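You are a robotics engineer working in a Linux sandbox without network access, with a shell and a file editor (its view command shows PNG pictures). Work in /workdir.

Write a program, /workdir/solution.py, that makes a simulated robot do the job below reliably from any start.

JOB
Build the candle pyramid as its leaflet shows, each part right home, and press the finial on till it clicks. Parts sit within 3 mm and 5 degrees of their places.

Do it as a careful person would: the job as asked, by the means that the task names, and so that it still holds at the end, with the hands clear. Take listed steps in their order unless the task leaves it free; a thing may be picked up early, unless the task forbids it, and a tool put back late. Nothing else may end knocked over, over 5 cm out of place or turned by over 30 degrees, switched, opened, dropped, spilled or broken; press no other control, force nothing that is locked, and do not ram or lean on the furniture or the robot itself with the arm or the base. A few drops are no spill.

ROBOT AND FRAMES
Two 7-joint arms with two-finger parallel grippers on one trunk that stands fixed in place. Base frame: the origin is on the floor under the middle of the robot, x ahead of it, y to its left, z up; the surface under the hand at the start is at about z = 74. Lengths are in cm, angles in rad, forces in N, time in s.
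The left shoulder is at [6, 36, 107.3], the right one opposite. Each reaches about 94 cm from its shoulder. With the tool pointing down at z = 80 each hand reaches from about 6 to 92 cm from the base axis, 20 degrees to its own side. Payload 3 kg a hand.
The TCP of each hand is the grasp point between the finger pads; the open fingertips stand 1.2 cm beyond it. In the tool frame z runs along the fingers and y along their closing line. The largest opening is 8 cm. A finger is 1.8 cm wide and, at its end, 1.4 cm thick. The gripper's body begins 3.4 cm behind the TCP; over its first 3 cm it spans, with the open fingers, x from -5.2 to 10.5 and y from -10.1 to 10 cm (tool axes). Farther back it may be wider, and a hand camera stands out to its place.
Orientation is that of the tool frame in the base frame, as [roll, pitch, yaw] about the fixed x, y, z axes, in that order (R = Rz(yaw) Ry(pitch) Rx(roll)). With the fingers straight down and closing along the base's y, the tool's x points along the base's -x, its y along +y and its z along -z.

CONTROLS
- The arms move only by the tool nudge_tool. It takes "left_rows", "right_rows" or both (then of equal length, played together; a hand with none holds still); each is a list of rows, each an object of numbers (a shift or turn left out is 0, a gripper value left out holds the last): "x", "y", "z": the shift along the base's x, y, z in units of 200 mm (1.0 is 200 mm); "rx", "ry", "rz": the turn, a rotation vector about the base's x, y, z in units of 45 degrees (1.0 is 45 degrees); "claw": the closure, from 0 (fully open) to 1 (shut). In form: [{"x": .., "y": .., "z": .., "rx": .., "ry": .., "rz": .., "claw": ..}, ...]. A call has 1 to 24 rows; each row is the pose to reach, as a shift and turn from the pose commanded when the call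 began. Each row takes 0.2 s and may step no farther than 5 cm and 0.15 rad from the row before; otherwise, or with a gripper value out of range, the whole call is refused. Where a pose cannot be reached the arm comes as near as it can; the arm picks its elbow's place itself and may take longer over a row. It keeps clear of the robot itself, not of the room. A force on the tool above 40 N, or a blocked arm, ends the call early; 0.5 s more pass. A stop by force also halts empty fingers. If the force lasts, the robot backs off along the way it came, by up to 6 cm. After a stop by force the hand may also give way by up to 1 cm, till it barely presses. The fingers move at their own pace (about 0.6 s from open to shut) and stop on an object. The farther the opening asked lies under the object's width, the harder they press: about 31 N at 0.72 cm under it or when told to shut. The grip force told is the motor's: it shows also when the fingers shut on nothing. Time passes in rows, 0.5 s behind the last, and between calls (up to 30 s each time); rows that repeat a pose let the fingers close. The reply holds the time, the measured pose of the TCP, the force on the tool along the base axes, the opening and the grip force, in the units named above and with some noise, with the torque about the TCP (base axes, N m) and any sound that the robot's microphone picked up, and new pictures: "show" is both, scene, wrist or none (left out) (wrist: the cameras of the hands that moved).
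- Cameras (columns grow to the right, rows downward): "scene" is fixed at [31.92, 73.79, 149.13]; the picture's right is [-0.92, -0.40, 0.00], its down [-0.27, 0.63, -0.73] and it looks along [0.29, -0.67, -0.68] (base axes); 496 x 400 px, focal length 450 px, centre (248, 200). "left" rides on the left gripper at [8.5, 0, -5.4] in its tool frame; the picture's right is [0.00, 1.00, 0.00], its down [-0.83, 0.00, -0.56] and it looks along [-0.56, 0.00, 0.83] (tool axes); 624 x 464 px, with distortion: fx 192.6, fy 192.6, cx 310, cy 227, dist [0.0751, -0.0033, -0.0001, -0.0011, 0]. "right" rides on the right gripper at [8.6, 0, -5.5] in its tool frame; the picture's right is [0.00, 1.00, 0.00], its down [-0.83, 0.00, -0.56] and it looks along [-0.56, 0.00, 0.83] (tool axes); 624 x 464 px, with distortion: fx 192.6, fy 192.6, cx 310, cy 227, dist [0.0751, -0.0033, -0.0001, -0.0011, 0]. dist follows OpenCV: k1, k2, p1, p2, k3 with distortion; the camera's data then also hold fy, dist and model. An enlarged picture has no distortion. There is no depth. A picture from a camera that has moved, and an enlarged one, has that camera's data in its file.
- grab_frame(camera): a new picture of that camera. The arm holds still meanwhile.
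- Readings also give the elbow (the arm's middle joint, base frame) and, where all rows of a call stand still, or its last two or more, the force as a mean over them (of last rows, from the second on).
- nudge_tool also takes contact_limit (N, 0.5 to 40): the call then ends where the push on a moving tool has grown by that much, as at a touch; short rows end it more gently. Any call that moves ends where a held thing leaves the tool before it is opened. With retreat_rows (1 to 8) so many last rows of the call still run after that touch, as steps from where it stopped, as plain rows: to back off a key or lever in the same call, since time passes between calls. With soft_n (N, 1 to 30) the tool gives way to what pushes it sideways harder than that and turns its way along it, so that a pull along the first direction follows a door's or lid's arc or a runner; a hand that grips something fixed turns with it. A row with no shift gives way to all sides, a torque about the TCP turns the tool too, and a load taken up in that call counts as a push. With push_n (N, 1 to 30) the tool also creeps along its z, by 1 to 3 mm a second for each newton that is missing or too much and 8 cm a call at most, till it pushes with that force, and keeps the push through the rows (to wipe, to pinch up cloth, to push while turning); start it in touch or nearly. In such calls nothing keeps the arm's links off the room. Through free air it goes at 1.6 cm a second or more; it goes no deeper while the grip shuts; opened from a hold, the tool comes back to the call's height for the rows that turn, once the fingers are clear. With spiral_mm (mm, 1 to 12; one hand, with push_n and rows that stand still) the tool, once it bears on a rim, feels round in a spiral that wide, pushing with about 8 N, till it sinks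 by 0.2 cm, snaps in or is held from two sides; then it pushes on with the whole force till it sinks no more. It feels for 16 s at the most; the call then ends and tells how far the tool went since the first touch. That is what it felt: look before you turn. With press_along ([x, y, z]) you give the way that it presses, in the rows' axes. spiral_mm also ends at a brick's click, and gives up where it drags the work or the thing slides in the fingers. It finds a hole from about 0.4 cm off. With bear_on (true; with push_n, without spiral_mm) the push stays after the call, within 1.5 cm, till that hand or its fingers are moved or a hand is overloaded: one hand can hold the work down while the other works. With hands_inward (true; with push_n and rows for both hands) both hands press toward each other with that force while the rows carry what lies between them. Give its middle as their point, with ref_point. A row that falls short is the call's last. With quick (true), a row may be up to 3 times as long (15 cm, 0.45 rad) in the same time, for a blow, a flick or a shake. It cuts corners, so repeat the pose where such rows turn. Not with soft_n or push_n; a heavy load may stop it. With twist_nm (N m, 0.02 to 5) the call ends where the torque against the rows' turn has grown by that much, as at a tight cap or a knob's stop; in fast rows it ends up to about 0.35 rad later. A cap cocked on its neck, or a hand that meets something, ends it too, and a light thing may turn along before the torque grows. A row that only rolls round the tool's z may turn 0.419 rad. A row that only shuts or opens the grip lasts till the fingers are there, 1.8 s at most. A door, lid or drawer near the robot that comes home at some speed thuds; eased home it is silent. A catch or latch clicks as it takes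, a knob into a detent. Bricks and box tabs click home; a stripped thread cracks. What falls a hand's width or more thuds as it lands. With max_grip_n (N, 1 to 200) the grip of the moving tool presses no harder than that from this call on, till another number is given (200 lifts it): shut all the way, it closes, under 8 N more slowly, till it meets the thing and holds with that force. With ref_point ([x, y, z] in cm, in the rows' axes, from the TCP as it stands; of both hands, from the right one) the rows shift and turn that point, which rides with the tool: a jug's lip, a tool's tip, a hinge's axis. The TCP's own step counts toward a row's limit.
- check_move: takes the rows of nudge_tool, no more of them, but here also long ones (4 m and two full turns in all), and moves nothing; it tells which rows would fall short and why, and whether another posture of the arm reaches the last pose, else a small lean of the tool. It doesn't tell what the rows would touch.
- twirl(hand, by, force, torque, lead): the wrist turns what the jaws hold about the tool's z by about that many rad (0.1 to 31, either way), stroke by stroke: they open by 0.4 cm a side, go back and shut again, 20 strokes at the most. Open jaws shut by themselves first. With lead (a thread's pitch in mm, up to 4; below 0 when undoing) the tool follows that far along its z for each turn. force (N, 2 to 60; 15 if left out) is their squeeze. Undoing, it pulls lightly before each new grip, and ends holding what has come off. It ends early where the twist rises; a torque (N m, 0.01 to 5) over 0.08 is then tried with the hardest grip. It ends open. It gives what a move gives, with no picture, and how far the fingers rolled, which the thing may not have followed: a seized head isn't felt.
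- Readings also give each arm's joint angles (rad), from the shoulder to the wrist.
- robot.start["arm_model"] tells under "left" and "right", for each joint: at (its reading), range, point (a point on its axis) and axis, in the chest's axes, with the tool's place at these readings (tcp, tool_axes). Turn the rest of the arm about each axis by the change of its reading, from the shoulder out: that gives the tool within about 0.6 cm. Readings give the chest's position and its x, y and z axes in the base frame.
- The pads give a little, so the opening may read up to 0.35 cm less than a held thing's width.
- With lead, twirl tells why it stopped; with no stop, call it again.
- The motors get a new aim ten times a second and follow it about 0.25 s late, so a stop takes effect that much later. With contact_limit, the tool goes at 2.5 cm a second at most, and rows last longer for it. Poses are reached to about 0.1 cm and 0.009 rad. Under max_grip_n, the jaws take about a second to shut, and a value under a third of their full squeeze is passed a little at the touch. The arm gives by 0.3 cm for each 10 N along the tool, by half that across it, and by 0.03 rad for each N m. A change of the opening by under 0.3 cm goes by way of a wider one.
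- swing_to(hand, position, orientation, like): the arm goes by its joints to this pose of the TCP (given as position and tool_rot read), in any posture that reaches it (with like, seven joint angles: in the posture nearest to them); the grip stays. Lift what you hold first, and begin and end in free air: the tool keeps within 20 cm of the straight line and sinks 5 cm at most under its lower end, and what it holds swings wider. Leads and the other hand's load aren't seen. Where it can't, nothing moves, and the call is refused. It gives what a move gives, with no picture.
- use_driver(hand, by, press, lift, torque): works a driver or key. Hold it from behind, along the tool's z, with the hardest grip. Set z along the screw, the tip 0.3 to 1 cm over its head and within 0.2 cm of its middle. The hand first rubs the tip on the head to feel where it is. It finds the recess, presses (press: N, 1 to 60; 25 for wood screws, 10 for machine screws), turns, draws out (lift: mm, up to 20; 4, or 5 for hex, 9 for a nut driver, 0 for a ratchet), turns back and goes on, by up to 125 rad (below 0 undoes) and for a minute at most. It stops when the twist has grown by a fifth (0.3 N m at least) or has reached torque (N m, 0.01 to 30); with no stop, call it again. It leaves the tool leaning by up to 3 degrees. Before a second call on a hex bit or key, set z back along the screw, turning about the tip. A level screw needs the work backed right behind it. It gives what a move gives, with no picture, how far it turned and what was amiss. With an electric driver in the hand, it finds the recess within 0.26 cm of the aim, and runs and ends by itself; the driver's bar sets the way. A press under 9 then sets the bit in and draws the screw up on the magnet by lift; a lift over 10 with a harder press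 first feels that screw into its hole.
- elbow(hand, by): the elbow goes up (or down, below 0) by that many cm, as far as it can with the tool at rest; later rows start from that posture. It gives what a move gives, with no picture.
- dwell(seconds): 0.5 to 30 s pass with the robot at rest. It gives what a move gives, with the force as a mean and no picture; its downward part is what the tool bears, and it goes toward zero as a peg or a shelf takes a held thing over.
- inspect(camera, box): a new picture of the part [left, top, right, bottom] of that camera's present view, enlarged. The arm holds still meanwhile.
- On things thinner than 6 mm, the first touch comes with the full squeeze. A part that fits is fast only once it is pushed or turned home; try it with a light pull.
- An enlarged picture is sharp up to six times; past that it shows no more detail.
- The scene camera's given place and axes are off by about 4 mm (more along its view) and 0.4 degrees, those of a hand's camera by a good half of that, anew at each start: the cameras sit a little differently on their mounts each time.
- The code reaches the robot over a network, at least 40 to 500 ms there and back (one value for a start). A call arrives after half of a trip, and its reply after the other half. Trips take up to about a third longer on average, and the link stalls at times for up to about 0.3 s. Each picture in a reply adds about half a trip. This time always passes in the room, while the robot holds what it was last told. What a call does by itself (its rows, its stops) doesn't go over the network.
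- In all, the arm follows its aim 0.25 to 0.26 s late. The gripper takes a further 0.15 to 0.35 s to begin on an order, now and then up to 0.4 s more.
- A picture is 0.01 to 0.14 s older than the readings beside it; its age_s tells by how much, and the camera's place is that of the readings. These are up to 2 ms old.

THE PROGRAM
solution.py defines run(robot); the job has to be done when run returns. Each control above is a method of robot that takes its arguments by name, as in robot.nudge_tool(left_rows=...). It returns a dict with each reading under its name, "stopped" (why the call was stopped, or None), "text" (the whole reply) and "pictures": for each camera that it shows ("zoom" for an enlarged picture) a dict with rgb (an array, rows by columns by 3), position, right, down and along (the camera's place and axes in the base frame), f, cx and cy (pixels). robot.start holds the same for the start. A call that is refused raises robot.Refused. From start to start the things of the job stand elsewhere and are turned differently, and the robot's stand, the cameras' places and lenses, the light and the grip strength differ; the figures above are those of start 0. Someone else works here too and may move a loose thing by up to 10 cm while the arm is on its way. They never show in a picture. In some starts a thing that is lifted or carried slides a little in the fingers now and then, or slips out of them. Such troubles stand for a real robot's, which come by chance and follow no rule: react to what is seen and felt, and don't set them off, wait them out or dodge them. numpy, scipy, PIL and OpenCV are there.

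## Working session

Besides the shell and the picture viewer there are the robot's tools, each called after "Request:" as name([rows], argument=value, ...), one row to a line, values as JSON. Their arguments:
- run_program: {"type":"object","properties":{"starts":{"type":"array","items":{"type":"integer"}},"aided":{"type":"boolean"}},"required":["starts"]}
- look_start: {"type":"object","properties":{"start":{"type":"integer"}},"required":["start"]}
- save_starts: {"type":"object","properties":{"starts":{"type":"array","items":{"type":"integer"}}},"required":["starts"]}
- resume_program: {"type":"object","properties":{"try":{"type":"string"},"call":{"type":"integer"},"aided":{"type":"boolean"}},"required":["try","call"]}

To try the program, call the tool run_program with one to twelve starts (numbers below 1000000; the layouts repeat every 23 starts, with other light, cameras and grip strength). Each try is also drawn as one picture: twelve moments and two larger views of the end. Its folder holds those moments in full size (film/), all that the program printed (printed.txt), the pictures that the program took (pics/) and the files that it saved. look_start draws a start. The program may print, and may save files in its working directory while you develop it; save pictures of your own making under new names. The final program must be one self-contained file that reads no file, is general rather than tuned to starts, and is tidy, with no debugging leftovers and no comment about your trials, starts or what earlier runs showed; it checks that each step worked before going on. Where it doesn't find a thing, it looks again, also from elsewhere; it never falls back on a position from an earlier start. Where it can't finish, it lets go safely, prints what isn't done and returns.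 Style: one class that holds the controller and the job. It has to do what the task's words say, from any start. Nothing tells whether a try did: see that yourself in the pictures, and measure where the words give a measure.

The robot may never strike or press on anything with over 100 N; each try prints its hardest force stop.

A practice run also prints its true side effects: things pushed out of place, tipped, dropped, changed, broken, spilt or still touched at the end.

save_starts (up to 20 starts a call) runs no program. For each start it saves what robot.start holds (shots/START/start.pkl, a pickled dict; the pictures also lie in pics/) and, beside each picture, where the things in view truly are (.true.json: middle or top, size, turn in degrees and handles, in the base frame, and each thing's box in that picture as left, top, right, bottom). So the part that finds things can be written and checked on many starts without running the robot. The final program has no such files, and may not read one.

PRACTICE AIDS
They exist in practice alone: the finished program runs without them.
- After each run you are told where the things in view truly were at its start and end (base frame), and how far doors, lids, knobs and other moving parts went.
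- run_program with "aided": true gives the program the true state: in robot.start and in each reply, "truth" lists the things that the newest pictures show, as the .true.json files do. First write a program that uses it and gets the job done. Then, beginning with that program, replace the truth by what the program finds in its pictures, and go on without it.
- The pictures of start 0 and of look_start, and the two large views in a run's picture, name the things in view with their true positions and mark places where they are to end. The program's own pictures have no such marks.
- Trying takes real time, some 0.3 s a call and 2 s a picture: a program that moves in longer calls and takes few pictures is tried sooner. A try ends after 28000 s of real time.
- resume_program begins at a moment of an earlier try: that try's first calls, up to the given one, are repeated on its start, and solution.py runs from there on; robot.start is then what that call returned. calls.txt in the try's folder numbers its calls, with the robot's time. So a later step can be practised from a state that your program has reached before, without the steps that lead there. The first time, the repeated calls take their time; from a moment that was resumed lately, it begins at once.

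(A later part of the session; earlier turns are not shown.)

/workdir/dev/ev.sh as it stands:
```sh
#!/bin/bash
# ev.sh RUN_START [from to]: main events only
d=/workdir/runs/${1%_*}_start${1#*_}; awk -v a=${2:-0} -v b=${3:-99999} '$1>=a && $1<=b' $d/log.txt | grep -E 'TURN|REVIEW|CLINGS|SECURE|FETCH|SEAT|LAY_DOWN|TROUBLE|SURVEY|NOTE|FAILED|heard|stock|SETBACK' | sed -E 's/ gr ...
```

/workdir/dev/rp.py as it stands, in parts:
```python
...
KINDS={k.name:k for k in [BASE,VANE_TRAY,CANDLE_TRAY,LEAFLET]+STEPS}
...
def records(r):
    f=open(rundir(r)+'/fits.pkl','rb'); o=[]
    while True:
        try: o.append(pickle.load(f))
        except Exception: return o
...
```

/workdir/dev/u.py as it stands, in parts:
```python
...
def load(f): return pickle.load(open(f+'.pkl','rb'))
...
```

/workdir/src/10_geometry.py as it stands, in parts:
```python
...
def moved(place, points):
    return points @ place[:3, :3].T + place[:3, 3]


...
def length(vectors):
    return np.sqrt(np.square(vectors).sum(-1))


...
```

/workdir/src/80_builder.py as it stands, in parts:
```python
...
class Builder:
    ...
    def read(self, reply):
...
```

```bash
cd /workdir && for r in 216 217; do echo "== $r"; dev/ev.sh 035_$r 0 800 | grep -E -B3 -A3 'SETBACK' | cut -c1-150| head -40; grep -E '^ *[0-9.]* c[0-9]*      (vane|finial|pyramid|base|leaflet)' runs/035_start$r/log.txt | cut -c1-110 | awk '{print}' | head -70; done
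```

```text
== 216
  81.2 FETCH vane left cost 16.0 seat None aside goal (51.49 36.00 76.07 | -22.0 8.0 -45.0)
 102.6   fit#25 vane loose FAILED ['0.00/0.04', '0.19/0.24', '0.00/0.00', '0.00/0.00', '0.13/0.19', '0.26/0.37', '0.07/0.09', '0.1
 102.6 TROUBLE ('the vane is not where it was expected')
 102.6 SETBACK ('the vane is not where it was expected') 
 108.8 SURVEY
 133.2 REVIEW
 133.2 stock#49 missing []
  81.2 c38      base None (65.95 5.02 74.02 | 0.0 -0.0 90.0)
  81.2 c38      vane tray None (63.99 -22.50 74.00 | -0.1 0.0 0.1)
  81.2 c38      leaflet None (91.44 -26.48 74.04 | 0.0 0.0 1.7)
  81.2 c38      vane None (61.33 -12.53 76.84 | 0.2 3.3 -89.8)
  81.2 c38      vane None (56.14 -12.54 76.84 | -0.0 3.2 -89.9)
  81.2 c38      vane None (71.77 -12.53 76.81 | 0.4 2.9 -89.9)
  81.2 c38      vane None (76.96 -12.52 76.81 | 0.1 2.9 -89.8)
  81.2 c38      vane None (66.57 -12.53 76.80 | 0.1 2.9 -89.9)
  81.2 c38      vane None (80.10 0.87 75.24 | -36.7 7.8 6.2)
  81.2 c38      finial None (55.32 -41.18 74.06 | 0.3 -0.3 2.0)
 148.5 c66      base None (65.92 5.03 74.01 | 0.0 -0.0 90.1)
 148.5 c66      vane tray None (63.95 -22.48 74.01 | -0.1 0.1 0.1)
 148.5 c66      leaflet None (91.43 -26.37 74.04 | 0.0 0.0 1.6)
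 148.5 c66      vane None (61.34 -12.51 76.83 | -0.4 3.0 -89.9)
 148.5 c66      vane None (56.12 -12.50 76.83 | -0.1 3.0 -89.7)
 148.5 c66      vane None (71.75 -12.50 76.87 | 0.8 3.3 -89.9)
 148.5 c66      vane None (76.95 -12.50 76.89 | 1.6 3.3 -89.9)
 148.5 c66      vane None (66.52 -12.50 76.84 | -0.8 3.1 -89.8)
 148.5 c66      vane None (88.57 0.90 75.22 | -37.8 7.7 8.1)
 148.5 c66      finial None (55.33 -41.17 74.01 | -0.1 -0.5 1.8)
1048.5 c652      base None (66.01 4.99 74.02 | -0.0 -0.0 90.3)
1048.5 c652      vane tray None (63.53 -22.52 74.01 | -0.1 -0.1 0.8)
1048.5 c652      leaflet None (91.43 -26.43 74.02 | -0.0 -0.0 1.5)
1048.5 c652      vane 4 (67.98 4.47 92.43 | 2.2 2.2 -15.8)
1048.5 c652      vane 1 (64.00 5.56 92.34 | -1.0 4.3 164.0)
1048.5 c652      vane 0 (65.51 7.01 92.31 | -1.0 3.0 105.1)
1048.5 c652      vane 3 (66.44 3.03 92.33 | 1.3 4.4 -75.6)
1048.5 c652      vane 2 (64.50 3.60 92.30 | -0.2 5.7 -135.8)
1048.5 c652      vane None (88.62 0.93 75.20 | -36.1 7.7 7.9)
1048.5 c652      finial None (55.30 -41.20 74.07 | 0.2 0.0 1.1)
1115.4 c680      base None (65.98 5.00 74.03 | 0.0 0.0 90.4)
1115.4 c680      vane tray None (63.55 -22.50 74.02 | -0.1 -0.0 0.9)
1115.4 c680      leaflet None (91.43 -26.50 74.03 | 0.1 -0.0 1.7)
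1115.4 c680      vane 4 (67.94 4.47 92.45 | 2.2 2.1 -15.9)
1115.4 c680      vane 1 (64.00 5.56 92.37 | -1.2 4.4 164.1)
1115.4 c680      vane 0 (65.48 7.02 92.45 | -1.8 1.7 104.4)
1115.4 c680      vane 3 (66.46 3.03 92.36 | 2.5 4.6 -75.5)
1115.4 c680      vane 2 (64.47 3.61 92.31 | -0.5 5.6 -135.6)
1115.4 c680      vane None (88.53 0.94 75.28 | -36.9 7.7 8.0)
1115.4 c680      finial None (55.30 -41.18 74.08 | 0.1 -0.3 -0.1)
1177.0 c706      base None (65.97 5.00 74.03 | 0.0 -0.0 90.3)
1177.0 c706      vane tray None (63.53 -22.50 74.01 | -0.1 -0.0 0.8)
1177.0 c706      leaflet None (91.44 -26.38 74.04 | -0.1 0.0 1.6)
1177.0 c706      vane 4 (67.93 4.44 92.44 | 2.3 2.0 -15.4)
1177.0 c706      vane 1 (64.00 5.61 92.38 | -1.6 4.3 164.2)
1177.0 c706      vane 0 (65.49 7.03 92.45 | -2.2 1.8 104.0)
1177.0 c706      vane 3 (66.41 3.03 92.36 | 1.7 4.4 -75.6)
1177.0 c706      vane 2 (64.49 3.62 92.30 | -0.3 5.5 -135.8)
1177.0 c706      vane None (88.56 0.93 75.24 | -37.1 7.6 8.1)
1177.0 c706      finial None (55.32 -41.17 74.05 | 0.0 -0.6 -0.7)
== 217
 183.4   NOTE turntable 0 off [-0.03  0.03  0.03] 0.0 deg
 183.4 FETCH acorn right cost 2.9 seat 0  goal (68.04 6.50 77.08 | 0.0 0.0 120.4)
 211.7 TROUBLE ('the right arm fell short of its aim')
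 211.7 SETBACK ('the right arm fell short of its aim') 
 215.5 SETBACK ('the right arm fell short of its aim') 
 215.5 SURVEY
 264.4 REVIEW
 264.4 stock#60 missing []
  83.3 c35      base None (66.03 9.87 73.92 | 0.1 0.1 90.0)
  83.3 c35      vane tray None (64.04 -17.62 73.92 | 0.0 0.1 -0.1)
  83.3 c35      vane None (61.42 -7.63 76.77 | 0.4 3.2 -89.9)
  83.3 c35      vane None (66.66 -7.66 76.72 | -0.2 2.8 -90.1)
  83.3 c35      vane None (88.34 3.51 75.16 | -36.1 7.9 166.0)
  83.3 c35      vane None (70.53 -32.36 75.06 | -37.0 7.9 -148.1)
  83.3 c35      vane None (84.91 19.11 75.15 | -36.5 7.6 -104.4)
  83.3 c35      vane None (49.50 4.07 75.25 | -22.4 12.2 -149.0)
  83.3 c35      finial None (46.78 -22.25 75.10 | -91.1 65.5 92.9)
  83.3 c35      leaflet None (87.76 -23.64 74.00 | 0.0 0.1 2.8)
 278.0 c120      base None (66.02 9.86 73.89 | 0.0 0.0 90.0)
 278.0 c120      vane tray None (64.04 -17.66 73.90 | -0.0 0.2 0.0)
 278.0 c120      vane None (61.42 -7.69 76.73 | -0.3 2.9 -89.9)
 278.0 c120      vane None (66.62 -7.69 76.71 | -0.1 2.8 -89.9)
 278.0 c120      vane None (94.85 1.70 75.13 | -35.8 8.2 165.8)
 278.0 c120      vane None (70.50 -32.45 75.25 | -34.6 8.0 -148.3)
 278.0 c120      vane None (84.91 19.19 75.08 | -36.1 7.8 -104.2)
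 278.0 c120      vane None (49.49 4.02 75.31 | -21.7 12.3 -149.0)
 278.0 c120      finial None (46.72 -22.28 75.14 | -91.6 65.7 91.9)
 278.0 c120      leaflet None (87.77 -23.61 74.01 | 0.0 0.1 2.9)
1252.5 c673      base None (66.07 9.90 73.92 | 0.0 -0.0 90.0)
1252.5 c673      vane tray None (64.00 -17.69 73.94 | -0.1 0.1 0.2)
1252.5 c673      vane 5 (68.01 9.23 92.29 | 0.8 4.1 -16.6)
1252.5 c673      vane 4 (66.50 7.86 92.23 | -0.3 4.8 -76.5)
1252.5 c673      vane None (94.79 1.61 75.17 | -37.0 8.9 164.8)
1252.5 c673      vane 0 (67.53 11.22 92.31 | 1.0 2.1 43.3)
1252.5 c673      vane 3 (64.55 8.46 92.31 | -1.8 4.2 -136.6)
1252.5 c673      vane 2 (64.09 10.43 92.35 | -2.1 2.3 163.2)
1252.5 c673      finial None (46.73 -22.27 75.15 | -87.9 65.6 95.9)
1252.5 c673      leaflet None (87.85 -23.52 73.97 | -0.1 0.1 2.9)
1315.3 c701      base None (66.03 9.89 73.92 | -0.0 0.0 90.1)
1315.3 c701      vane tray None (63.99 -17.63 73.94 | -0.0 0.2 0.1)
1315.3 c701      vane 5 (68.03 9.21 92.27 | 0.8 4.2 -16.7)
1315.3 c701      vane 4 (66.53 7.89 92.22 | -0.5 4.9 -76.6)
1315.3 c701      vane None (94.84 1.68 75.12 | -36.1 7.9 165.7)
1315.3 c701      vane 0 (67.54 11.27 92.32 | 1.3 2.4 43.3)
1315.3 c701      vane 3 (64.53 8.50 92.28 | -1.8 4.0 -136.7)
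1315.3 c701      vane 2 (64.08 10.46 92.34 | -1.7 2.2 163.2)
1315.3 c701      finial None (46.75 -22.27 75.12 | -91.6 65.1 91.8)
1315.3 c701      leaflet None (87.82 -23.63 73.98 | -0.0 0.1 2.8)
1369.4 c728      base None (66.03 9.83 73.89 | 0.0 0.0 90.0)
1369.4 c728      vane tray None (63.98 -17.69 73.90 | -0.1 0.3 0.2)
1369.4 c728      vane 5 (68.01 9.17 92.24 | 1.3 4.1 -16.8)
1369.4 c728      vane 4 (66.52 7.81 92.22 | -0.3 4.9 -76.5)
1369.4 c728      vane None (94.82 1.62 75.20 | -36.0 8.6 165.6)
1369.4 c728      vane 0 (67.53 11.23 92.30 | 1.7 2.6 43.2)
1369.4 c728      vane 3 (64.56 8.40 92.23 | -1.4 3.5 -136.6)
1369.4 c728      vane 2 (64.07 10.41 92.31 | -1.2 2.1 163.1)
1369.4 c728      finial None (46.72 -22.27 75.08 | -92.3 65.0 91.9)
1369.4 c728      leaflet None (87.78 -23.70 73.97 | -0.0 0.1 3.0)
```

View /workdir/runs/035_start217/film.png

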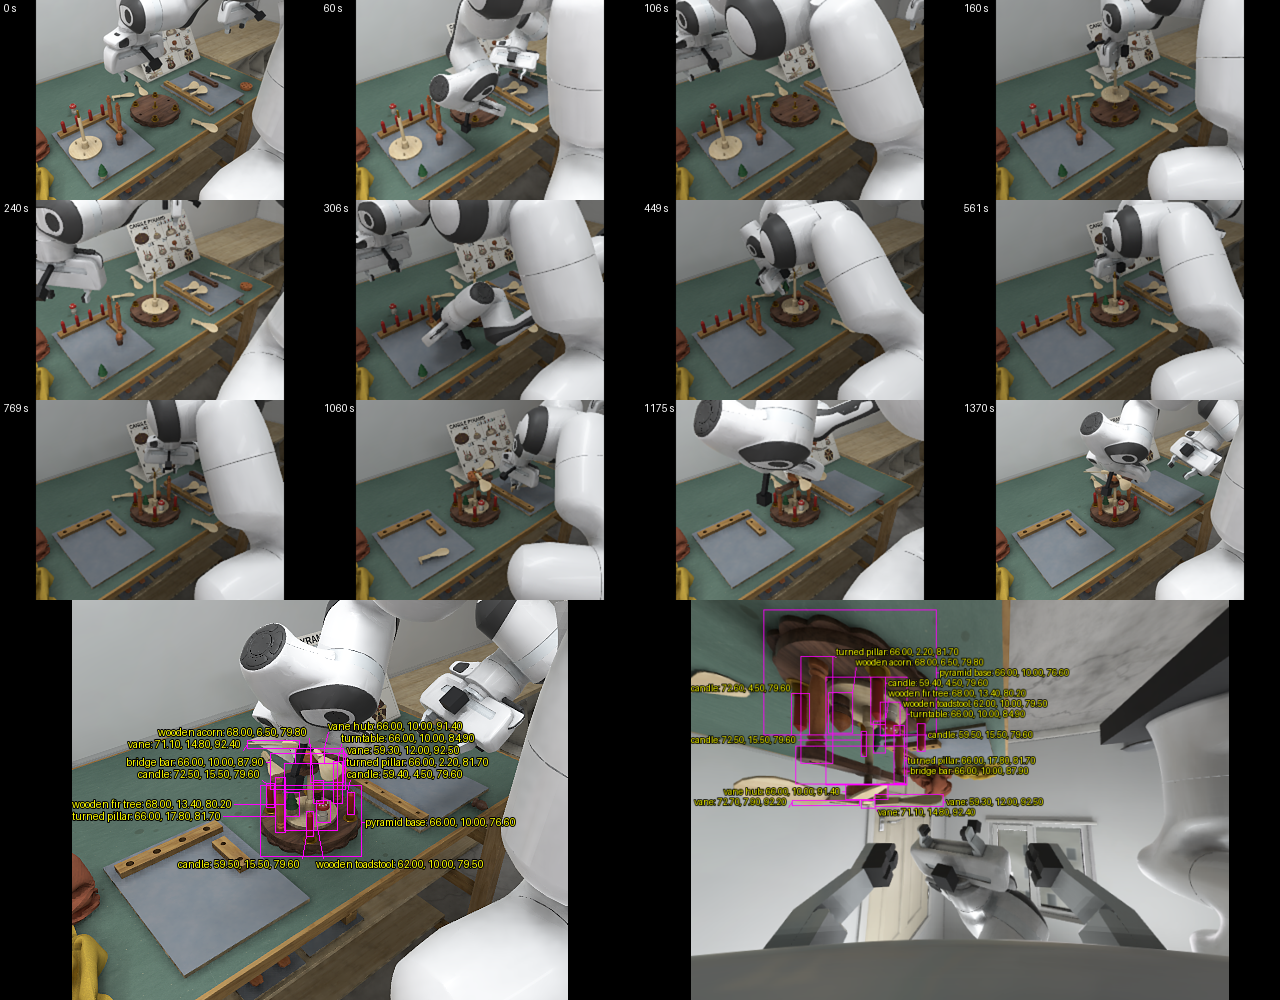

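```bash
cd /workdir && export OMP_NUM_THREADS=1 && cat > dev/moved.py <<'EOF'
"""moved.py runs... : things whose believed place jumped while loose and untouched"""
exec(open('/workdir/dev/rp.py').read().split("if __name__")[0])
n=0
for d in sorted(sum([glob.glob('/workdir/runs/%s_start*'%r) for r in sys.argv[1:]],[])):
    try: R=records(d); first=pickle.load(open(d+'/lay1.pkl','rb'))['things']
    except Exception: continue
    n+=1; mid=lambda nm,p: moved(p,KINDS[nm].shape.middle)
    todo=[(nm,p) for nm,p in first if KINDS[nm].carrier]; out=[]
    for r in R:   # a thing of the first survey is 'taken' once something of its kind is held near it
        for a in r['arms']:
            if a['load']:
                nm,p,_=r['things'][a['load'][0]]
                c=[k for k,(n2,p2) in enumerate(todo) if n2==nm]
                key=(nm,)
                if c and p[2,3]<r['ground']+12 and r['what']=='refit' and r['thing']==a['load'][0] and getattr(a,'x',1):
                    ds=[length((mid(nm,p)-mid(nm,todo[k][1]))[:2]) for k in c]; k=c[int(np.argmin(ds))]
                    if prev is None or not any(x['load'] for x in prev['arms']):
                        if min(ds)<14:
                            if min(ds)>3: out.append('%s t%.0f %s->%s'%(nm,r['t'],np.round(mid(nm,todo[k][1])[:2]),np.round(mid(nm,p)[:2])))
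                            todo.pop(k)
        prev=r
    print(os.path.basename(d),'L%d'%(int(d.split('start')[1])%23),out,'left',[(nm,np.round(mid(nm,p)[:2]).tolist()) for nm,p in todo][:3]) if out or todo else 0
print(n)
EOF
timeout 500 python dev/moved.py 025 026 027 029 030 031 032 035 2>&1 | cut -c1-230
```

```text
025_start102 L10 ['toadstool t464 [88. 37.]->[89. 42.]', 'vane t1026 [ 61. -12.]->[ 54. -15.]'] left []
025_start103 L11 ['turntable t162 [60. 28.]->[68. 24.]'] left [('finial', [73.0, -18.0])]
025_start112 L20 ['hub t812 [50. 10.]->[53. 15.]'] left []
025_start98 L6 [] left [('vane', [91.0, 18.0]), ('finial', [64.0, -23.0])]
025_start99 L7 ['vane t1256 [ 87. -22.]->[ 83. -22.]'] left []
026_start121 L6 ['vane t1104 [56. -8.]->[ 63. -11.]'] left []
026_start123 L8 [] left [('finial', [64.0, -8.0])]
026_start126 L11 ['vane t1197 [ 73. -48.]->[ 70. -37.]'] left []
026_start128 L13 ['vane t1072 [ 46. -29.]->[ 55. -28.]'] left []
026_start129 L14 ['hub t668 [ 77. -37.]->[ 73. -43.]'] left []
027_start138 L0 ['vane t835 [ 56. -12.]->[ 62. -16.]', 'vane t875 [ 46. -19.]->[ 56. -12.]'] left [('finial', [52.0, -1.0])]
027_start142 L4 ['vane t1069 [ 61. -12.]->[ 71. -14.]', 'vane t1120 [ 56. -16.]->[ 61. -12.]'] left []
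027_start143 L5 ['vane t1055 [ 56. -40.]->[ 62. -29.]', 'vane t1206 [ 82. -23.]->[ 78. -23.]'] left []
027_start145 L7 ['vane t1101 [ 87. -23.]->[ 84. -23.]'] left []
027_start148 L10 ['toadstool t480 [88. 37.]->[94. 38.]', 'vane t1179 [ 61. -13.]->[ 54. -15.]'] left []
027_start155 L17 ['toadstool t493 [71. 41.]->[72. 32.]'] left []
029_start161 L0 ['turntable t169 [65. 42.]->[59. 41.]', 'vane t954 [ 56. -13.]->[ 62. -16.]', 'vane t1004 [ 46. -19.]->[ 56. -13.]'] left []
029_start164 L3 ['bridge bar t835 [ 69. -30.]->[ 62. -27.]'] left []
029_start165 L4 ['turntable t182 [66. 43.]->[72. 38.]', 'vane t1278 [ 82. -12.]->[ 76. -19.]'] left []
029_start166 L5 ['vane t976 [ 56. -40.]->[ 68. -34.]', 'vane t1250 [ 82. -23.]->[ 78. -22.]'] left [('finial', [79.0, -47.0])]
029_start168 L7 ['vane t1576 [ 87. -23.]->[ 83. -23.]'] left []
029_start171 L10 ['vane t950 [ 61. -13.]->[ 54. -15.]'] left []
029_start172 L11 ['vane t1262 [ 73. -48.]->[ 70. -37.]'] left []
030_start174 L13 ['vane t1194 [ 46. -29.]->[ 56. -29.]'] left [('hub', [89.0, 42.0])]
030_start178 L17 ['vane t1326 [ 49. -14.]->[ 61. -16.]'] left []
030_start179 L18 [] left [('vane', [48.0, 4.0])]
030_start180 L19 [] left [('candle', [82.0, 30.0]), ('candle', [82.0, 41.0]), ('candle', [82.0, 46.0])]
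030_start189 L5 ['vane t1052 [ 56. -40.]->[ 64. -30.]', 'vane t1171 [ 82. -23.]->[ 78. -23.]'] left []
031_start184 L0 [] left [('vane', [87.0, 15.0])]
031_start187 L3 ['vane t989 [48. -2.]->[49.  8.]'] left []
031_start188 L4 ['vane t1192 [ 61. -12.]->[ 71. -14.]', 'vane t1247 [ 56. -16.]->[ 61. -12.]'] left []
031_start191 L7 ['vane t1088 [ 87. -22.]->[ 83. -22.]'] left []
031_start194 L10 ['vane t951 [ 61. -13.]->[ 54. -15.]'] left []
032_start195 L11 ['vane t1444 [ 73. -48.]->[ 70. -38.]'] left []
032_start197 L13 ['vane t1018 [48. -9.]->[49. -3.]', 'vane t1128 [ 46. -29.]->[ 59. -34.]'] left []
032_start198 L14 ['turntable t117 [64. 36.]->[57. 35.]'] left []
032_start201 L17 ['vane t154 [88. 18.]->[85. 14.]'] left []
032_start203 L19 ['hub t933 [ 55. -23.]->[ 61. -24.]'] left []
032_start204 L20 ['acorn t513 [58. 35.]->[60. 41.]'] left []
035_start207 L0 ['vane t931 [ 56. -13.]->[ 62. -16.]', 'vane t975 [ 46. -19.]->[ 56. -12.]'] left []
035_start211 L4 ['vane t1117 [ 61. -12.]->[ 71. -14.]', 'vane t1222 [ 56. -16.]->[ 62. -12.]'] left []
035_start212 L5 ['vane t982 [ 56. -40.]->[ 64. -30.]', 'vane t1148 [ 82. -22.]->[ 78. -23.]'] left []
035_start213 L6 ['vane t1328 [91. 18.]->[87. 22.]'] left []
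035_start214 L7 ['vane t1236 [ 87. -23.]->[ 84. -22.]'] left []
035_start216 L9 [] left [('vane', [85.0, 2.0]), ('finial', [55.0, -41.0])]
035_start217 L10 [] left [('vane', [84.0, 5.0]), ('finial', [45.0, -22.0])]
92
```

```bash
cd /workdir && cat src/50_arms.py && sed -n 60,125p src/20_parts.py
```

```text
# ---------------------------------------------------------------- the hands and the arms
FINGER = make_shape(prism(STEEL, [(0, 1.2), (0, -.5), (.9, -2.2), (.9, -3.4), (2.5, -3.4), (2.5, -2.2), (1.5, -.5),
                                  (1.5, 1.2)], -.9, .9, ACROSS_X, .33))
PALM = make_shape(
    prism(STEEL, [(-1.8, -3.4), (-2.3, -10.5), (2.3, -10.5), (1.8, -3.4)], -10.3, 10.3, ACROSS_Y, .6),
    prism(STEEL, [(-1.8, -3.5), (-3.2, -9), (-3.2, -11.3), (3.2, -11.3), (3.2, -9), (1.8, -3.5)], -6, 6, ACROSS_Y, .6))
FITTINGS = make_shape(
    block(STEEL, (-5.2, -2), (-1.7, 1.7), (-8.2, -4.4), step=.6),
    prism(STEEL, [(2.5, -9), (2.5, -10.5), (8, -9.2), (11.1, -6.9), (9.2, -4.8), (7.3, -6.1)], -1.3, 1.3, ACROSS_Y, .6),
    prism(STEEL, circle(4.6, 16), -16, -11.2, step=.8), prism(STEEL, circle(5.5, 16), -26, -16, step=1.5),
    block(STEEL, (-2.5, 2.5), (-9.5, 9.5), (-15.5, -11), step=1))
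HAND_BALLS = np.array([(0, 0, -2), (0, -5, -7), (0, 5, -7), (6, 0, -7), (0, 0, -15), (0, 0, -23)], float)
FOREARM_BALLS = np.array([(-.5, 0), (4, 0), (8, 0), (8, 7), (6, 14), (2, 20), (0, 27), (0, 35)])    # inward, back
BALL, LINK = 7.0, 6.2   # the radius of these balls against the other arm, and against things
FULL_OPENING = 8.0
CAMERA, CAMERA_PITCH = np.array([8.5, 0, -5.4]), 0.98    # its place on the hand, and its dip with the fingers down


def skin(shape, spacing):
    """Points about that far apart on a shape's surface, those on its creases first."""
    points = np.vstack([shape.edges[shape.crease > 0, 0], shape.faces[:, 0]])
    return points[np.unique(np.floor(points / spacing), axis=0, return_index=True)[1]].astype(np.float32)


FINGER_SKIN = np.vstack([FINGER.hull, skin(FINGER, 0.6)])
BODY_SKIN = np.vstack([PALM.hull, FITTINGS.hull, skin(PALM, 1.2), skin(FITTINGS, 1.2)])


def finger_places(opening):
    return [spin(angle) @ pose((0, opening / 2, 0)) for angle in (0, np.pi)]


def finger_skin(opening):
    return np.vstack([moved(place, FINGER_SKIN) for place in finger_places(opening)])


def hand_bodies(tool, opening):
    return [(FINGER, tool @ place) for place in finger_places(opening - 0.1)] + [(PALM, tool), (FITTINGS, tool)]


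def pointing(position, yaw=0.0, tilt=0.0):
    """A tool pose with the fingers down, tilted ahead (camera low) and then turned about the vertical."""
    return pose(position, (0, 0, yaw)) @ pose(turn=(0, np.pi - tilt, 0))


def frame(position, axes):
    place = pose(position)
    place[:3, :3] = Rotation.from_matrix(np.transpose(axes)).as_matrix()
    return place


def tool_pose(name, reply):
    return pose(reply[f'{name}_position'], Rotation.from_euler('xyz', reply[f'{name}_tool_rot']).as_rotvec())


def camera_pose(picture):
    return frame(picture['position'], [picture[axis] for axis in ('right', 'down', 'along')])


def make_arm(name, start):
    """An arm's kinematic model in the base frame and its camera, yet to be calibrated."""
    model, chest = start['arm_model'][name], frame(start['chest position'], start['chest axes'])
    axes, (low, high) = unit(model['axis']) @ chest[:3, :3].T, np.transpose(model['range'])
    margins = np.array([.08, .08, .08, .08, .08, .08, .25])
    picture = start['pictures'][name]
    lens = Record(f=picture['f'], centre=np.array([picture['cx'], picture['cy']]), dist=picture['dist'],
                  size=np.array(np.shape(picture['rgb'])[1::-1]),
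                  mount=inverse(tool_pose(name, start)) @ camera_pose(picture))
    return Record(name=name, side=1 if name == 'left' else -1, at=np.array(model['at']), axes=axes,
                  points=moved(chest, np.array(model['point'])), crosses=np.cross(np.eye(3), axes[:, None]),
                  home=chest @ frame(model['tcp'], model['tool_axes']),
                  low=np.maximum(low + margins, [-9, -9, -9, 0.62, -2.3, 0.2, -9]),
                  high=np.minimum(high - margins, [9, 9, 9, 9, 2.3, 9, 9]),
                  lens=lens, correction=np.eye(4), shift=np.zeros(3), bias=np.zeros(3), tone=None,
                  play=np.zeros(3), load=None, grip=None, failures=[], trail=[])


def arm_chain(arm, joints):
    """The tool's poses, and each joint's points and axes, for rows of joint angles."""
    turn, shift = np.tile(np.eye(3), (len(joints), 1, 1)), 0
    points, axes = np.empty((2, len(joints), 7, 3))
    for k, angle in enumerate((joints - arm.at).T[..., None, None]):
        points[:, k], axes[:, k] = turn @ arm.points[k] + shift, turn @ arm.axes[k]
        cross = arm.crosses[k]
        turn = turn @ (np.eye(3) + np.sin(angle) * cross + (1 - np.cos(angle)) * (cross @ cross))
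        shift = points[:, k] - turn @ arm.points[k]
    tools = np.tile(np.eye(4), (len(joints), 1, 1))
    tools[:, :3, :3], tools[:, :3, 3] = turn, shift
    return tools @ arm.home, points, axes


def arm_balls(arm, joints):
    """Centres of the balls that cover the forearm and the wrist."""
    _, points, axes = arm_chain(arm, joints)
    wrist, inward, along = points[:, 5], -arm.side * axes[:, 5], axes[:, 4]
    back = along * np.sign(((points[:, 3] - wrist) * along).sum(1, keepdims=True))
    return wrist[:, None] + FOREARM_BALLS @ np.stack([inward, back], 1)


def spread_over(tools, points):
    """Points given in the tool frame, for each of the tool poses."""
    return points @ tools[:, :3, :3].transpose(0, 2, 1) + tools[:, None, :3, 3]


def solve_arm(arm, targets):
    """Joint angles with the elbow up for each tool pose, and their strain (infinite where out of reach)."""
    joints = np.tile(arm.at * [1, 1, 0, 1, 0, 1, 1], (len(targets), 1))
    middle, ease = (arm.low + arm.high) / 2, np.array([1, 1, .6, 1, 1, 1, 3])
    for attempt in range(16):
        tools, points, axes = arm_chain(arm, joints)
        twist = np.cross(tools[:, :3, :3], targets[:, :3, :3], axis=1).sum(2)
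        error = np.c_[(targets[:, :3, 3] - tools[:, :3, 3]) / 40, twist / 2]
        if attempt == 0:
            match = (tools[:, :3, :2] * targets[:, :3, :2]).sum((1, 2))
            joints[:, 6] += np.arctan2((twist * axes[:, 6]).sum(1), match)
            continue
        rates = np.concatenate([np.cross(axes, tools[:, None, :3, 3] - points) / 40, axes], 2)
        pull = -joints * [0, 0, .15, 0, .1, 0, 0] * (attempt < 12)
        eased = rates * ease[:, None]
        wanted = error - np.einsum('njk,nj->nk', rates, pull)
        step = pull + (eased @ np.linalg.solve(rates.transpose(0, 2, 1) @ eased + 0.004 * np.eye(6),
                                               wanted[..., None]))[..., 0]
        joints += step / np.maximum(1, np.abs(step).max(1, keepdims=True) / 0.5)
        joints[:, :6] = np.clip(joints[:, :6], arm.low[:6], arm.high[:6])
    joints[:, 6] = middle[6] + wrapped(joints[:, 6] - middle[6])
    margin = np.minimum(joints - arm.low, arm.high - joints)
    crossed = np.maximum(0, -arm.side * points[:, 5, 1] - 8)
    strain = np.square(np.maximum(0, 1 - margin / 0.4)).sum(1) + (crossed / 14) ** 2
    strain += 0.2 * joints[:, 4] ** 2 + (joints[:, 2] / 1.4) ** 4
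    return joints, np.where((length(error) < 0.004) & (margin.min(1) >= 0) & (crossed < 28), strain, np.inf)


def planned_posture(arm):
    """The joint angles planned for the tool's present pose, and how far (rad) the shoulder has strayed from them."""
    (joints,), (strain,) = solve_arm(arm, arm.reading[None])
    return joints, np.abs(joints - arm.joints)[:3].max() if strain < np.inf else 0.0


def within_reach(arm, tools):
    """The tool poses, with those that are too far away drawn in towards the shoulder."""
    tools, far = tools.copy(), np.arange(len(tools))
    for _ in range(10):
        joints, strain = solve_arm(arm, tools[far])
        far = far[np.isinf(strain) & (joints[:, 3] < arm.low[3] + 0.15)]
        if not len(far):
            break
        tools[far, :2, 3] -= 1.5 * unit(tools[far, :2, 3] - arm.points[1, :2])
    return tools


    return make_shape(block(PALE, (-.54, 3.27), (-.58, .58), (0, 1.15), step=.15), vane_peg(),
                      prism(PALE, blade, -.115, .115, pose((0, 0, .57), (np.pi / 6, 0, 0))))


def stem_roll(angle):
    """The motion that rolls a vane about its stem."""
    return pose((0, 0, .575), (angle, 0, 0)) @ pose((0, 0, -.575))


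def tray_shape(*racks):
    return make_shape(block(FELT, (-16, 16), (-12.5, 12.5), (0, TRAY_TOP), step=.45),
                      *[block(OAK, x, y, (TRAY_TOP - .05, top), step=.3) for x, y, top in racks])


def make_kind(name, shape, period, mark, material, rests=(), count=1):
    """period: the turn about z after which it looks the same (0 if round); mark: a point within its main
    material; rests: the (roll, pitch) in degrees in which it can lie, apart from upright."""
    rests = [pose(turn=Rotation.from_euler('xy', rest, degrees=True).as_rotvec()) for rest in [(0, 0), *rests]]
    return Record(name=name, shape=shape, period=period, mark=np.array(mark, float), material=material, rests=rests,
                  count=count, key=None, tray=None, slots=[], carrier=None)


def detail(shape, inside):
    """The part of a shape whose points pass a test."""
    edges, faces = inside(shape.edges[:, 0]), inside(shape.faces[:, 0])
    return Record(edges=shape.edges[edges], crease=shape.crease[edges], faces=shape.faces[faces],
                  materials=shape.materials[faces], middle=shape.middle, radius=shape.radius)


BASE = make_kind('base', base_shape(), np.pi, (0, 8, BASE_TOP), WALNUT)
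TURNTABLE = make_kind('turntable', turntable_shape(), 2 * np.pi / 3, (-3, 0, DISC_TOP), PALE, [(0, 108)])
TREE = make_kind('fir tree', make_shape(
    turned(PALE, 1.1, 0, 1.1, 1.58), bore(.35, 0, 1),
    turned(FIR, 1.49, 1.58, .7, 2.88, 1.195, 2.88, .5, 4.18, .84, 4.18, .04, 5.99)), 0, (0, 0, 2.6), FIR,
    [(0, 103)])
TOADSTOOL = make_kind('toadstool', make_shape(
    turned(WHITE, 1.1, 0, 1.1, 1.42, .95, 1.45, .72, 3.08), bore(.35, 0, 1),
    turned(RED, 1.445, 3.08, 1.39, 3.56, 1.14, 4.05, .85, 4.3, .45, 4.5)), 0, (0, 0, 3.6), RED, [(0, 84)])
ACORN = make_kind('acorn', make_shape(
    turned(WALNUT, 1.1, 0, 1.1, 1.38, .72, 1.4, 1.38, 2.16, 1.37, 2.82), bore(.35, 0, 1),
    turned(CHERRY, 1.22, 2.82, 1.23, 3.89, .785, 4.56, .1, 5.25)), 0, (0, 0, 3.7), CHERRY, [(0, 91)])
CANDLE = make_kind('candle', make_shape(turned(RED, .6, 0, .694, .09, .694, 5.75, .15, 6.5)), 0, (0, 0, 3), RED,
                   [(0, 90)], 4)
PILLAR = make_kind('pillar', pillar_shape(), 0, (0, 0, 6.85), CHERRY, [(0, 90)], 2)
BAR = make_kind('bridge bar', bar_shape(), np.pi, (3.5, 0, .7), WALNUT, [(90, 0)])
HUB = make_kind('hub', make_shape(
    turned(CHERRY, 2.895, 0, 2.895, HUB_TOP), bore(.374, 0, HUB_TOP),
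    *[prism(CHERRY, SQUARE, -1.4, 0, socket, .12, hollow=True) for socket in SOCKETS]), np.pi / 3, (0, 0, .9), CHERRY,
    [(0, 90)])
VANE = make_kind('vane', vane_shape(), 2 * np.pi, (7.6, 0, .57), PALE, [(-37, 8), (-80, -6), (155, 4), (102, -6)], 6)
FINIAL = make_kind('finial', make_shape(
    turned(WALNUT, 1.1, 0, 1.09, .43, .8, .7, 1.11, 1.5, 1.08, 2.41, .68, 2.88, .18, 3.41), bore(.39, 0, 1)), 0,
    (0, 0, 1.7), WALNUT, [(0, 90)])
CANDLE_TRAY = make_kind('candle tray', tray_shape(((10.5, 13.5), (-11, 11), 2.4), ((-3, 7.5), (-9.5, -6.5), 2.4)),
                        2 * np.pi, (0, 0, TRAY_TOP), FELT)
VANE_TRAY = make_kind('vane tray', tray_shape(((-15, 15), (8.8, 11.2), 2.72)), 2 * np.pi, (0, 0, TRAY_TOP), FELT)
LEAFLET = make_kind('leaflet', make_shape(
    prism(PAPER, [(0, 0), (19.8, 0), (12.5, 27.3), (-.2, .5)], -21, 21, ACROSS_Y, .6)), 2 * np.pi, (1, 0, 4), PAPER)

# What tells how a thing is turned, and where the racks hold parts.
TURNTABLE.key = detail(TURNTABLE.shape, lambda p: (np.abs(length(p[:, :2]) - 4) < .4) & (p[:, 2] > DISC_TOP / 2))
HUB.key = detail(HUB.shape, lambda p: (np.abs(length(p[:, :2]) - 2) < .6) & (p[:, 2] > HUB_TOP / 2))
for tray in CANDLE_TRAY, VANE_TRAY:
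    tray.key = detail(tray.shape, lambda p: p[:, 2] > TRAY_TOP + .3)
VANE_PEG = make_shape(vane_peg())
CANDLE.tray, CANDLE.slots = CANDLE_TRAY, [pose((12, 5.5 * k - 8.25, TRAY_TOP)) for k in range(4)]
```

```bash
cd /workdir && export OMP_NUM_THREADS=1; grep -E '^ *[0-9.]* c[0-9]*      (vane|base|leaflet)' runs/031_start184/log.txt | cut -c1-90 | awk '{printf "%s\n",$0}' | head -24; dev/ev.sh 031_184 | grep -E 'SETBACK|FETCH' | cut -c1-100 | head -30; sed -n 1,200p src/25_maps.py | grep -n -E "^def |^[A-Z_, ]+ = " ; grep -n -E "^def " -A2 src/10_geometry.py | grep -E 'def (polar|shifted|raised|heading|levelled|unit|circle|spin)' ; grep -n "def pillar_shape" -A8 src/20_parts.py; grep -n "def height_map" -A22 src/25_maps.py; grep -n "def polar" -A4 src/10_geometry.py; cat dev/mock.py | head -70
```

```text
  65.4 c33      base None (66.14 10.04 74.02 | 0.1 -0.0 90.0)
  65.4 c33      vane tray None (64.11 -17.51 73.99 | -0.1 0.1 -0.1)
  65.4 c33      leaflet None (89.04 -18.84 74.04 | 0.1 0.0 -3.6)
  65.4 c33      vane None (56.33 -7.55 76.83 | -0.1 3.4 -90.0)
  65.4 c33      vane None (46.89 -3.71 75.29 | -36.4 8.1 72.4)
  65.4 c33      vane None (64.14 -27.09 76.14 | -36.3 7.5 170.6)
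  65.4 c33      vane None (90.90 12.14 75.22 | -36.9 7.4 139.4)
  65.4 c33      vane None (76.52 -14.27 76.13 | -37.3 7.4 156.4)
  65.4 c33      vane None (49.76 -15.51 76.30 | -14.7 16.0 -138.2)
1107.5 c641      base None (66.16 9.99 73.99 | 0.0 0.0 90.0)
1107.5 c641      vane tray None (64.15 -17.51 74.00 | -0.0 0.1 -0.1)
1107.5 c641      leaflet None (89.07 -18.84 74.06 | 0.1 -0.0 -3.5)
1107.5 c641      vane 2 (68.21 9.94 92.35 | 2.1 3.7 -0.8)
1107.5 c641      vane 5 (64.11 10.01 92.41 | -1.7 2.4 179.4)
1107.5 c641      vane 0 (65.09 8.20 92.33 | -1.4 5.0 -121.1)
1107.5 c641      vane None (97.16 8.07 75.24 | -37.1 8.1 137.0)
1107.5 c641      vane 1 (67.14 8.18 92.29 | -0.0 5.6 -60.9)
1107.5 c641      vane 3 (67.23 11.65 92.42 | -0.1 3.8 59.0)
1182.5 c670      base None (66.12 10.04 74.02 | 0.0 -0.0 90.2)
1182.5 c670      vane tray None (64.07 -17.48 74.00 | -0.1 0.0 -0.1)
1182.5 c670      leaflet None (89.00 -18.72 74.06 | -0.0 0.1 -3.6)
1182.5 c670      vane 2 (68.18 9.98 92.40 | 2.2 4.0 -0.7)
1182.5 c670      vane 5 (64.09 10.05 92.44 | -2.5 2.5 179.1)
1182.5 c670      vane 0 (65.08 8.25 92.37 | -1.1 5.0 -121.0)
  65.4 FETCH vane left cost 22.2 seat None aside goal (62.26 -21.21 76.03 | 3.0 8.0 90.0)
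  79.5 FETCH turntable left cost 0.0 seat 0  goal (66.14 10.04 76.40 | -0.1 -0.0 -135.0)
 126.8 FETCH acorn right cost 4.7 seat 0  goal (62.68 11.97 77.21 | 0.0 -0.0 165.2)
 182.9 FETCH toadstool left cost 1.5 seat 0  goal (69.66 11.96 77.23 | 0.0 -0.0 -150.6)
 244.2 FETCH fir tree left cost 12.4 seat 0  goal (66.06 6.00 77.24 | -0.0 0.0 -45.5)
 310.6 FETCH candle left cost 1.4 seat 0  goal (72.74 4.46 76.44 | -0.0 0.1 0.0)
 355.7 FETCH candle left cost 0.0 seat 2  goal (72.72 15.62 76.46 | -0.1 0.0 -135.1)
 407.2 FETCH candle left cost 0.0 seat 1  goal (59.55 4.43 76.44 | 0.1 0.1 -105.0)
 457.5 FETCH candle left cost 0.3 seat 3  goal (59.48 15.58 76.42 | -0.0 -0.0 -74.9)
 503.9 FETCH pillar left cost 0.0 seat 0  goal (66.19 2.21 74.90 | -0.0 0.0 -134.9)
 545.6 FETCH pillar left cost 0.0 seat 0  goal (66.07 2.24 74.90 | 0.0 0.1 -45.1)
 592.6 FETCH bridge bar right cost 2.6 seat 0  goal (66.17 9.98 87.24 | 0.1 0.0 90.0)
 648.2 FETCH hub right cost 0.7 seat 0  goal (66.10 10.10 90.57 | -0.0 -0.0 134.9)
 694.7 FETCH finial right cost 17.7 seat None aside goal (58.79 -36.29 75.13 | 45.0 90.0 0.0)
 745.8 FETCH vane right cost 4.4 seat 1  goal (67.15 8.24 92.34 | -0.3 0.2 -60.0)
 796.1 FETCH vane right cost 4.5 seat 3  goal (67.07 11.70 92.44 | -1.3 -1.2 59.5)
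 839.1 FETCH vane left cost 1.8 seat 2  goal (68.05 9.96 92.46 | 0.4 -1.7 -0.5)
 884.7 FETCH vane right cost 4.9 seat 0  goal (65.06 8.37 92.41 | 0.0 0.2 -120.3)
 938.4 FETCH vane left cost 2.1 seat 3  goal (67.22 11.68 92.46 | -0.2 -0.9 58.3)
 989.4 FETCH vane right cost 4.3 seat 1  goal (67.03 8.30 92.37 | 0.8 0.3 -62.1)
1043.3 SETBACK ('no grip brings the vane home') 
1107.5 SETBACK ('no grip brings the vane home') 
1182.5 SETBACK ('no grip brings the vane home') 
1249.2 SETBACK ('no grip brings the vane home') 
2:TABLE_HEIGHT = 74.0
3:MAP_ORIGIN, MAP_CELL, MAP_SHAPE = np.array([20.0, -75.0]), 0.25, (400, 640)
4:MAP_SPOTS = (MAP_ORIGIN + MAP_CELL * np.moveaxis(np.indices(MAP_SHAPE), 0, -1)).astype(np.float32)
7:def cells_of(points):
12:def height_at(heights, points):
16:def disc(radius):
21:def height_map(bodies, ground, ceiling=np.inf):
13:def spin(angle):
25:def shifted(place, shift=(0, 0, 0), turn=(0, 0, 0)):
32:def raised(place, height):
40:def unit(vectors):
58:def heading(place):
62:def levelled(place, direction=UP):
68:def polar(radius, angles, height=0.0):
72:def circle(radius, corners=24):
40:def pillar_shape():
41-    half = np.reshape([.38, 0, .484, .12, .484, 1.34, .885, 1.34, .885, 2.15, .57, 2.43, .85, 2.79, .6, 3.25, .85, 5,
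42-                       .896, 6.845], (-1, 2))
43-    return make_shape(turned(CHERRY, *half, *(half[-2::-1] * (1, -1) + (0, 13.69))))
44-
45-
46-def bar_shape():
47-    end, middle = polar(1.6, np.linspace(-2.29, 2.29, 17)) + (7.81, 0, 0), polar(1.8, np.linspace(.73, 2.41, 8))
48-    half = np.vstack([end, middle])[:, :2]
21:def height_map(bodies, ground, ceiling=np.inf):
22-    """The top of the bodies over each cell, leaving out the solids that reach above the ceiling."""
23-    heights = np.full(MAP_SHAPE, -np.inf, np.float32)
24-    for shape, place in bodies:
25-        for solid in shape.solids:
26-            points = moved(place, np.vstack([solid.faces[:, 0], solid.edges[:, 0]]))
27-            if points[:, 2].max() < ceiling:
28-                np.maximum.at(heights, cells_of(points), points[:, 2])
29-    return np.maximum(cv2.morphologyEx(np.maximum(heights, 0), cv2.MORPH_CLOSE, np.ones((5, 5))), ground)
30-
31-
68:def polar(radius, angles, height=0.0):
69-    return np.stack(np.broadcast_arrays(radius * np.cos(angles), radius * np.sin(angles), height), -1)
70-
71-
72-def circle(radius, corners=24):
exec(open('/workdir/dev/load.py').read())
KINDS={k.name:k for k in [BASE,VANE_TRAY,CANDLE_TRAY,LEAFLET]+STEPS}
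class Cut(BaseException): pass
def cut(ok):
    if not ok: raise Cut
def register(*a): pass
class Fake:
    Refused=ValueError
    def __init__(s,st):
        s.start=pickle.load(open(f'/workdir/shots/{st}/start.pkl','rb')); s.r=dict(s.start); s.arms={h:make_arm(h,s.start) for h in('left','right')}; s.t=0; s.width=1; s.bad=0; s.b=None
    def nudge_tool(s,left_rows=None,right_rows=None,**k):
        h='left' if left_rows else 'right'; rows=left_rows or right_rows; T=tool_pose(h,s.r); last=T; assert len(rows)<=24; Ns=[]
        for r in rows:
            N=shifted(T,20*np.array([r['x'],r['y'],r['z']]),np.pi/4*np.array([r['rx'],r['ry'],r['rz']])); assert length(N[:3,3]-last[:3,3])<=5 and turn_between(N,last)<=.15; last=N; Ns.append(N)
        q,c=solve_arm(s.arms[h],np.array(Ns)); s.bad+=np.isinf(c).sum()
        s.t+=.2*len(rows)+.8
        if 'claw' in r: s.r[h+'_width']=max(8*(1-r['claw']),s.width); s.r[h+'_gripper_force']=20
        s.r[h+'_position']=N[:3,3]; s.r[h+'_tool_rot']=Rotation.from_matrix(N[:3,:3]).as_euler('xyz'); s.r[h+'_joint angles']=q[-1]; s.r['stopped']=None; s.r['text']=''; return s.r
    def elbow(s,**k): return s.r
class Mock(Builder):
    def clings(s,*a): return False
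    def straighten(s,*a): pass
    def survey(s):
        if not s.things:
            d=pickle.load(open(f'/workdir/dev/lay{s.st}.pkl','rb')); s.things=[Record(kind=KINDS[n],place=p,seat=None,aside=False) for n,p in d['things']]; s.clutter=d['clutter']; s.table=d['table']; s.out=[]; s.ground=float(s.clutter.min())
        elif s.surveys==0: raise Cut
    def snap(s,*a): return None
    def refit(s,t,*a):
        if s.holder(t): s.relocate(t,t.place)
        return True
    def find_spin(s,*a): pass
    def fetch(s,m):
        cut(len(s.out)<34)
        s.robot.width=m.grip.width-.05+.4*(m.thing.kind is VANE and turn_between(m.aspect,np.eye(4))>.4); s.out.append('%s%s%s%.0f'%(m.thing.kind.name[:3],m.arm.name[0].upper()+('/' if m.skew else '')+('D' if s.stands_fast(m.thing) and m.thing.kind is VANE and turn_between(m.aspect,np.eye(4))>.1 else ''),'*' if m.aside else '~' if m.seat is None else '',m.cost)); super().fetch(m)
    def lay_down(s,m):
        super().lay_down(m)
        if m.arm.load: return
        s.out[-1]+="v"; m.thing.place=righted(m.thing.kind,m.rest); cut(len(s.out)<34); s.fall(m.thing)
    def fall(s,t):
        if t.kind is VANE and t.place[2,0]<-.7:
            s.out[-1]+='TIP'; tip=moved(t.place,np.array([10.47,0,.57])); p=spin(heading(t.place))@VANE.rests[1]; p[:3,3]=tip-p[:3,:3]@[10.47,0,.57]; t.place=settled(VANE.shape,p[None],s.floor())[0]
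    def lifts_rack(s,*a): return False
    def press(s,arm,goal): s.clicked=arm.load.kind is FINIAL
    def shove(s,m): s.out.append('%s%s%.0f(%.0f)'%(m.thing.kind.name[:4].upper(),m.arm.name[0].upper(),np.degrees(turn_of(m.places[-1]@inverse(m.places[0]))[2]),m.cost)); s.robot.width=m.grip.width-.05; super().shove(m); cut(len(s.out)<34)
    def side_views(s,*a): return []
    def take_post(s,*a):
        ok=super().take_post(*a)
        if not ok: s.out[-1]+='?'
        return ok
    def park(s,a): s.out[-1]+='p'; super().park(a)
if __name__=='__main__':
  for st in map(int,sys.argv[1:]):
    t=time.process_time(); b=Mock(Fake(st)); b.st=st
    try: b.build()
    except Cut: pass
    pickle.dump(dict(things=[(t.kind.name,t.place) for t in b.things],seats=[t.seat for t in b.things],clutter=b.clutter,table=b.table),open(f'/tmp/end{st}.pkl','wb'))
    print(st,'cpu %.0f sim %.0f bad %d'%(time.process_time()-t,b.robot.t,b.robot.bad),*b.out,flush=True)
```

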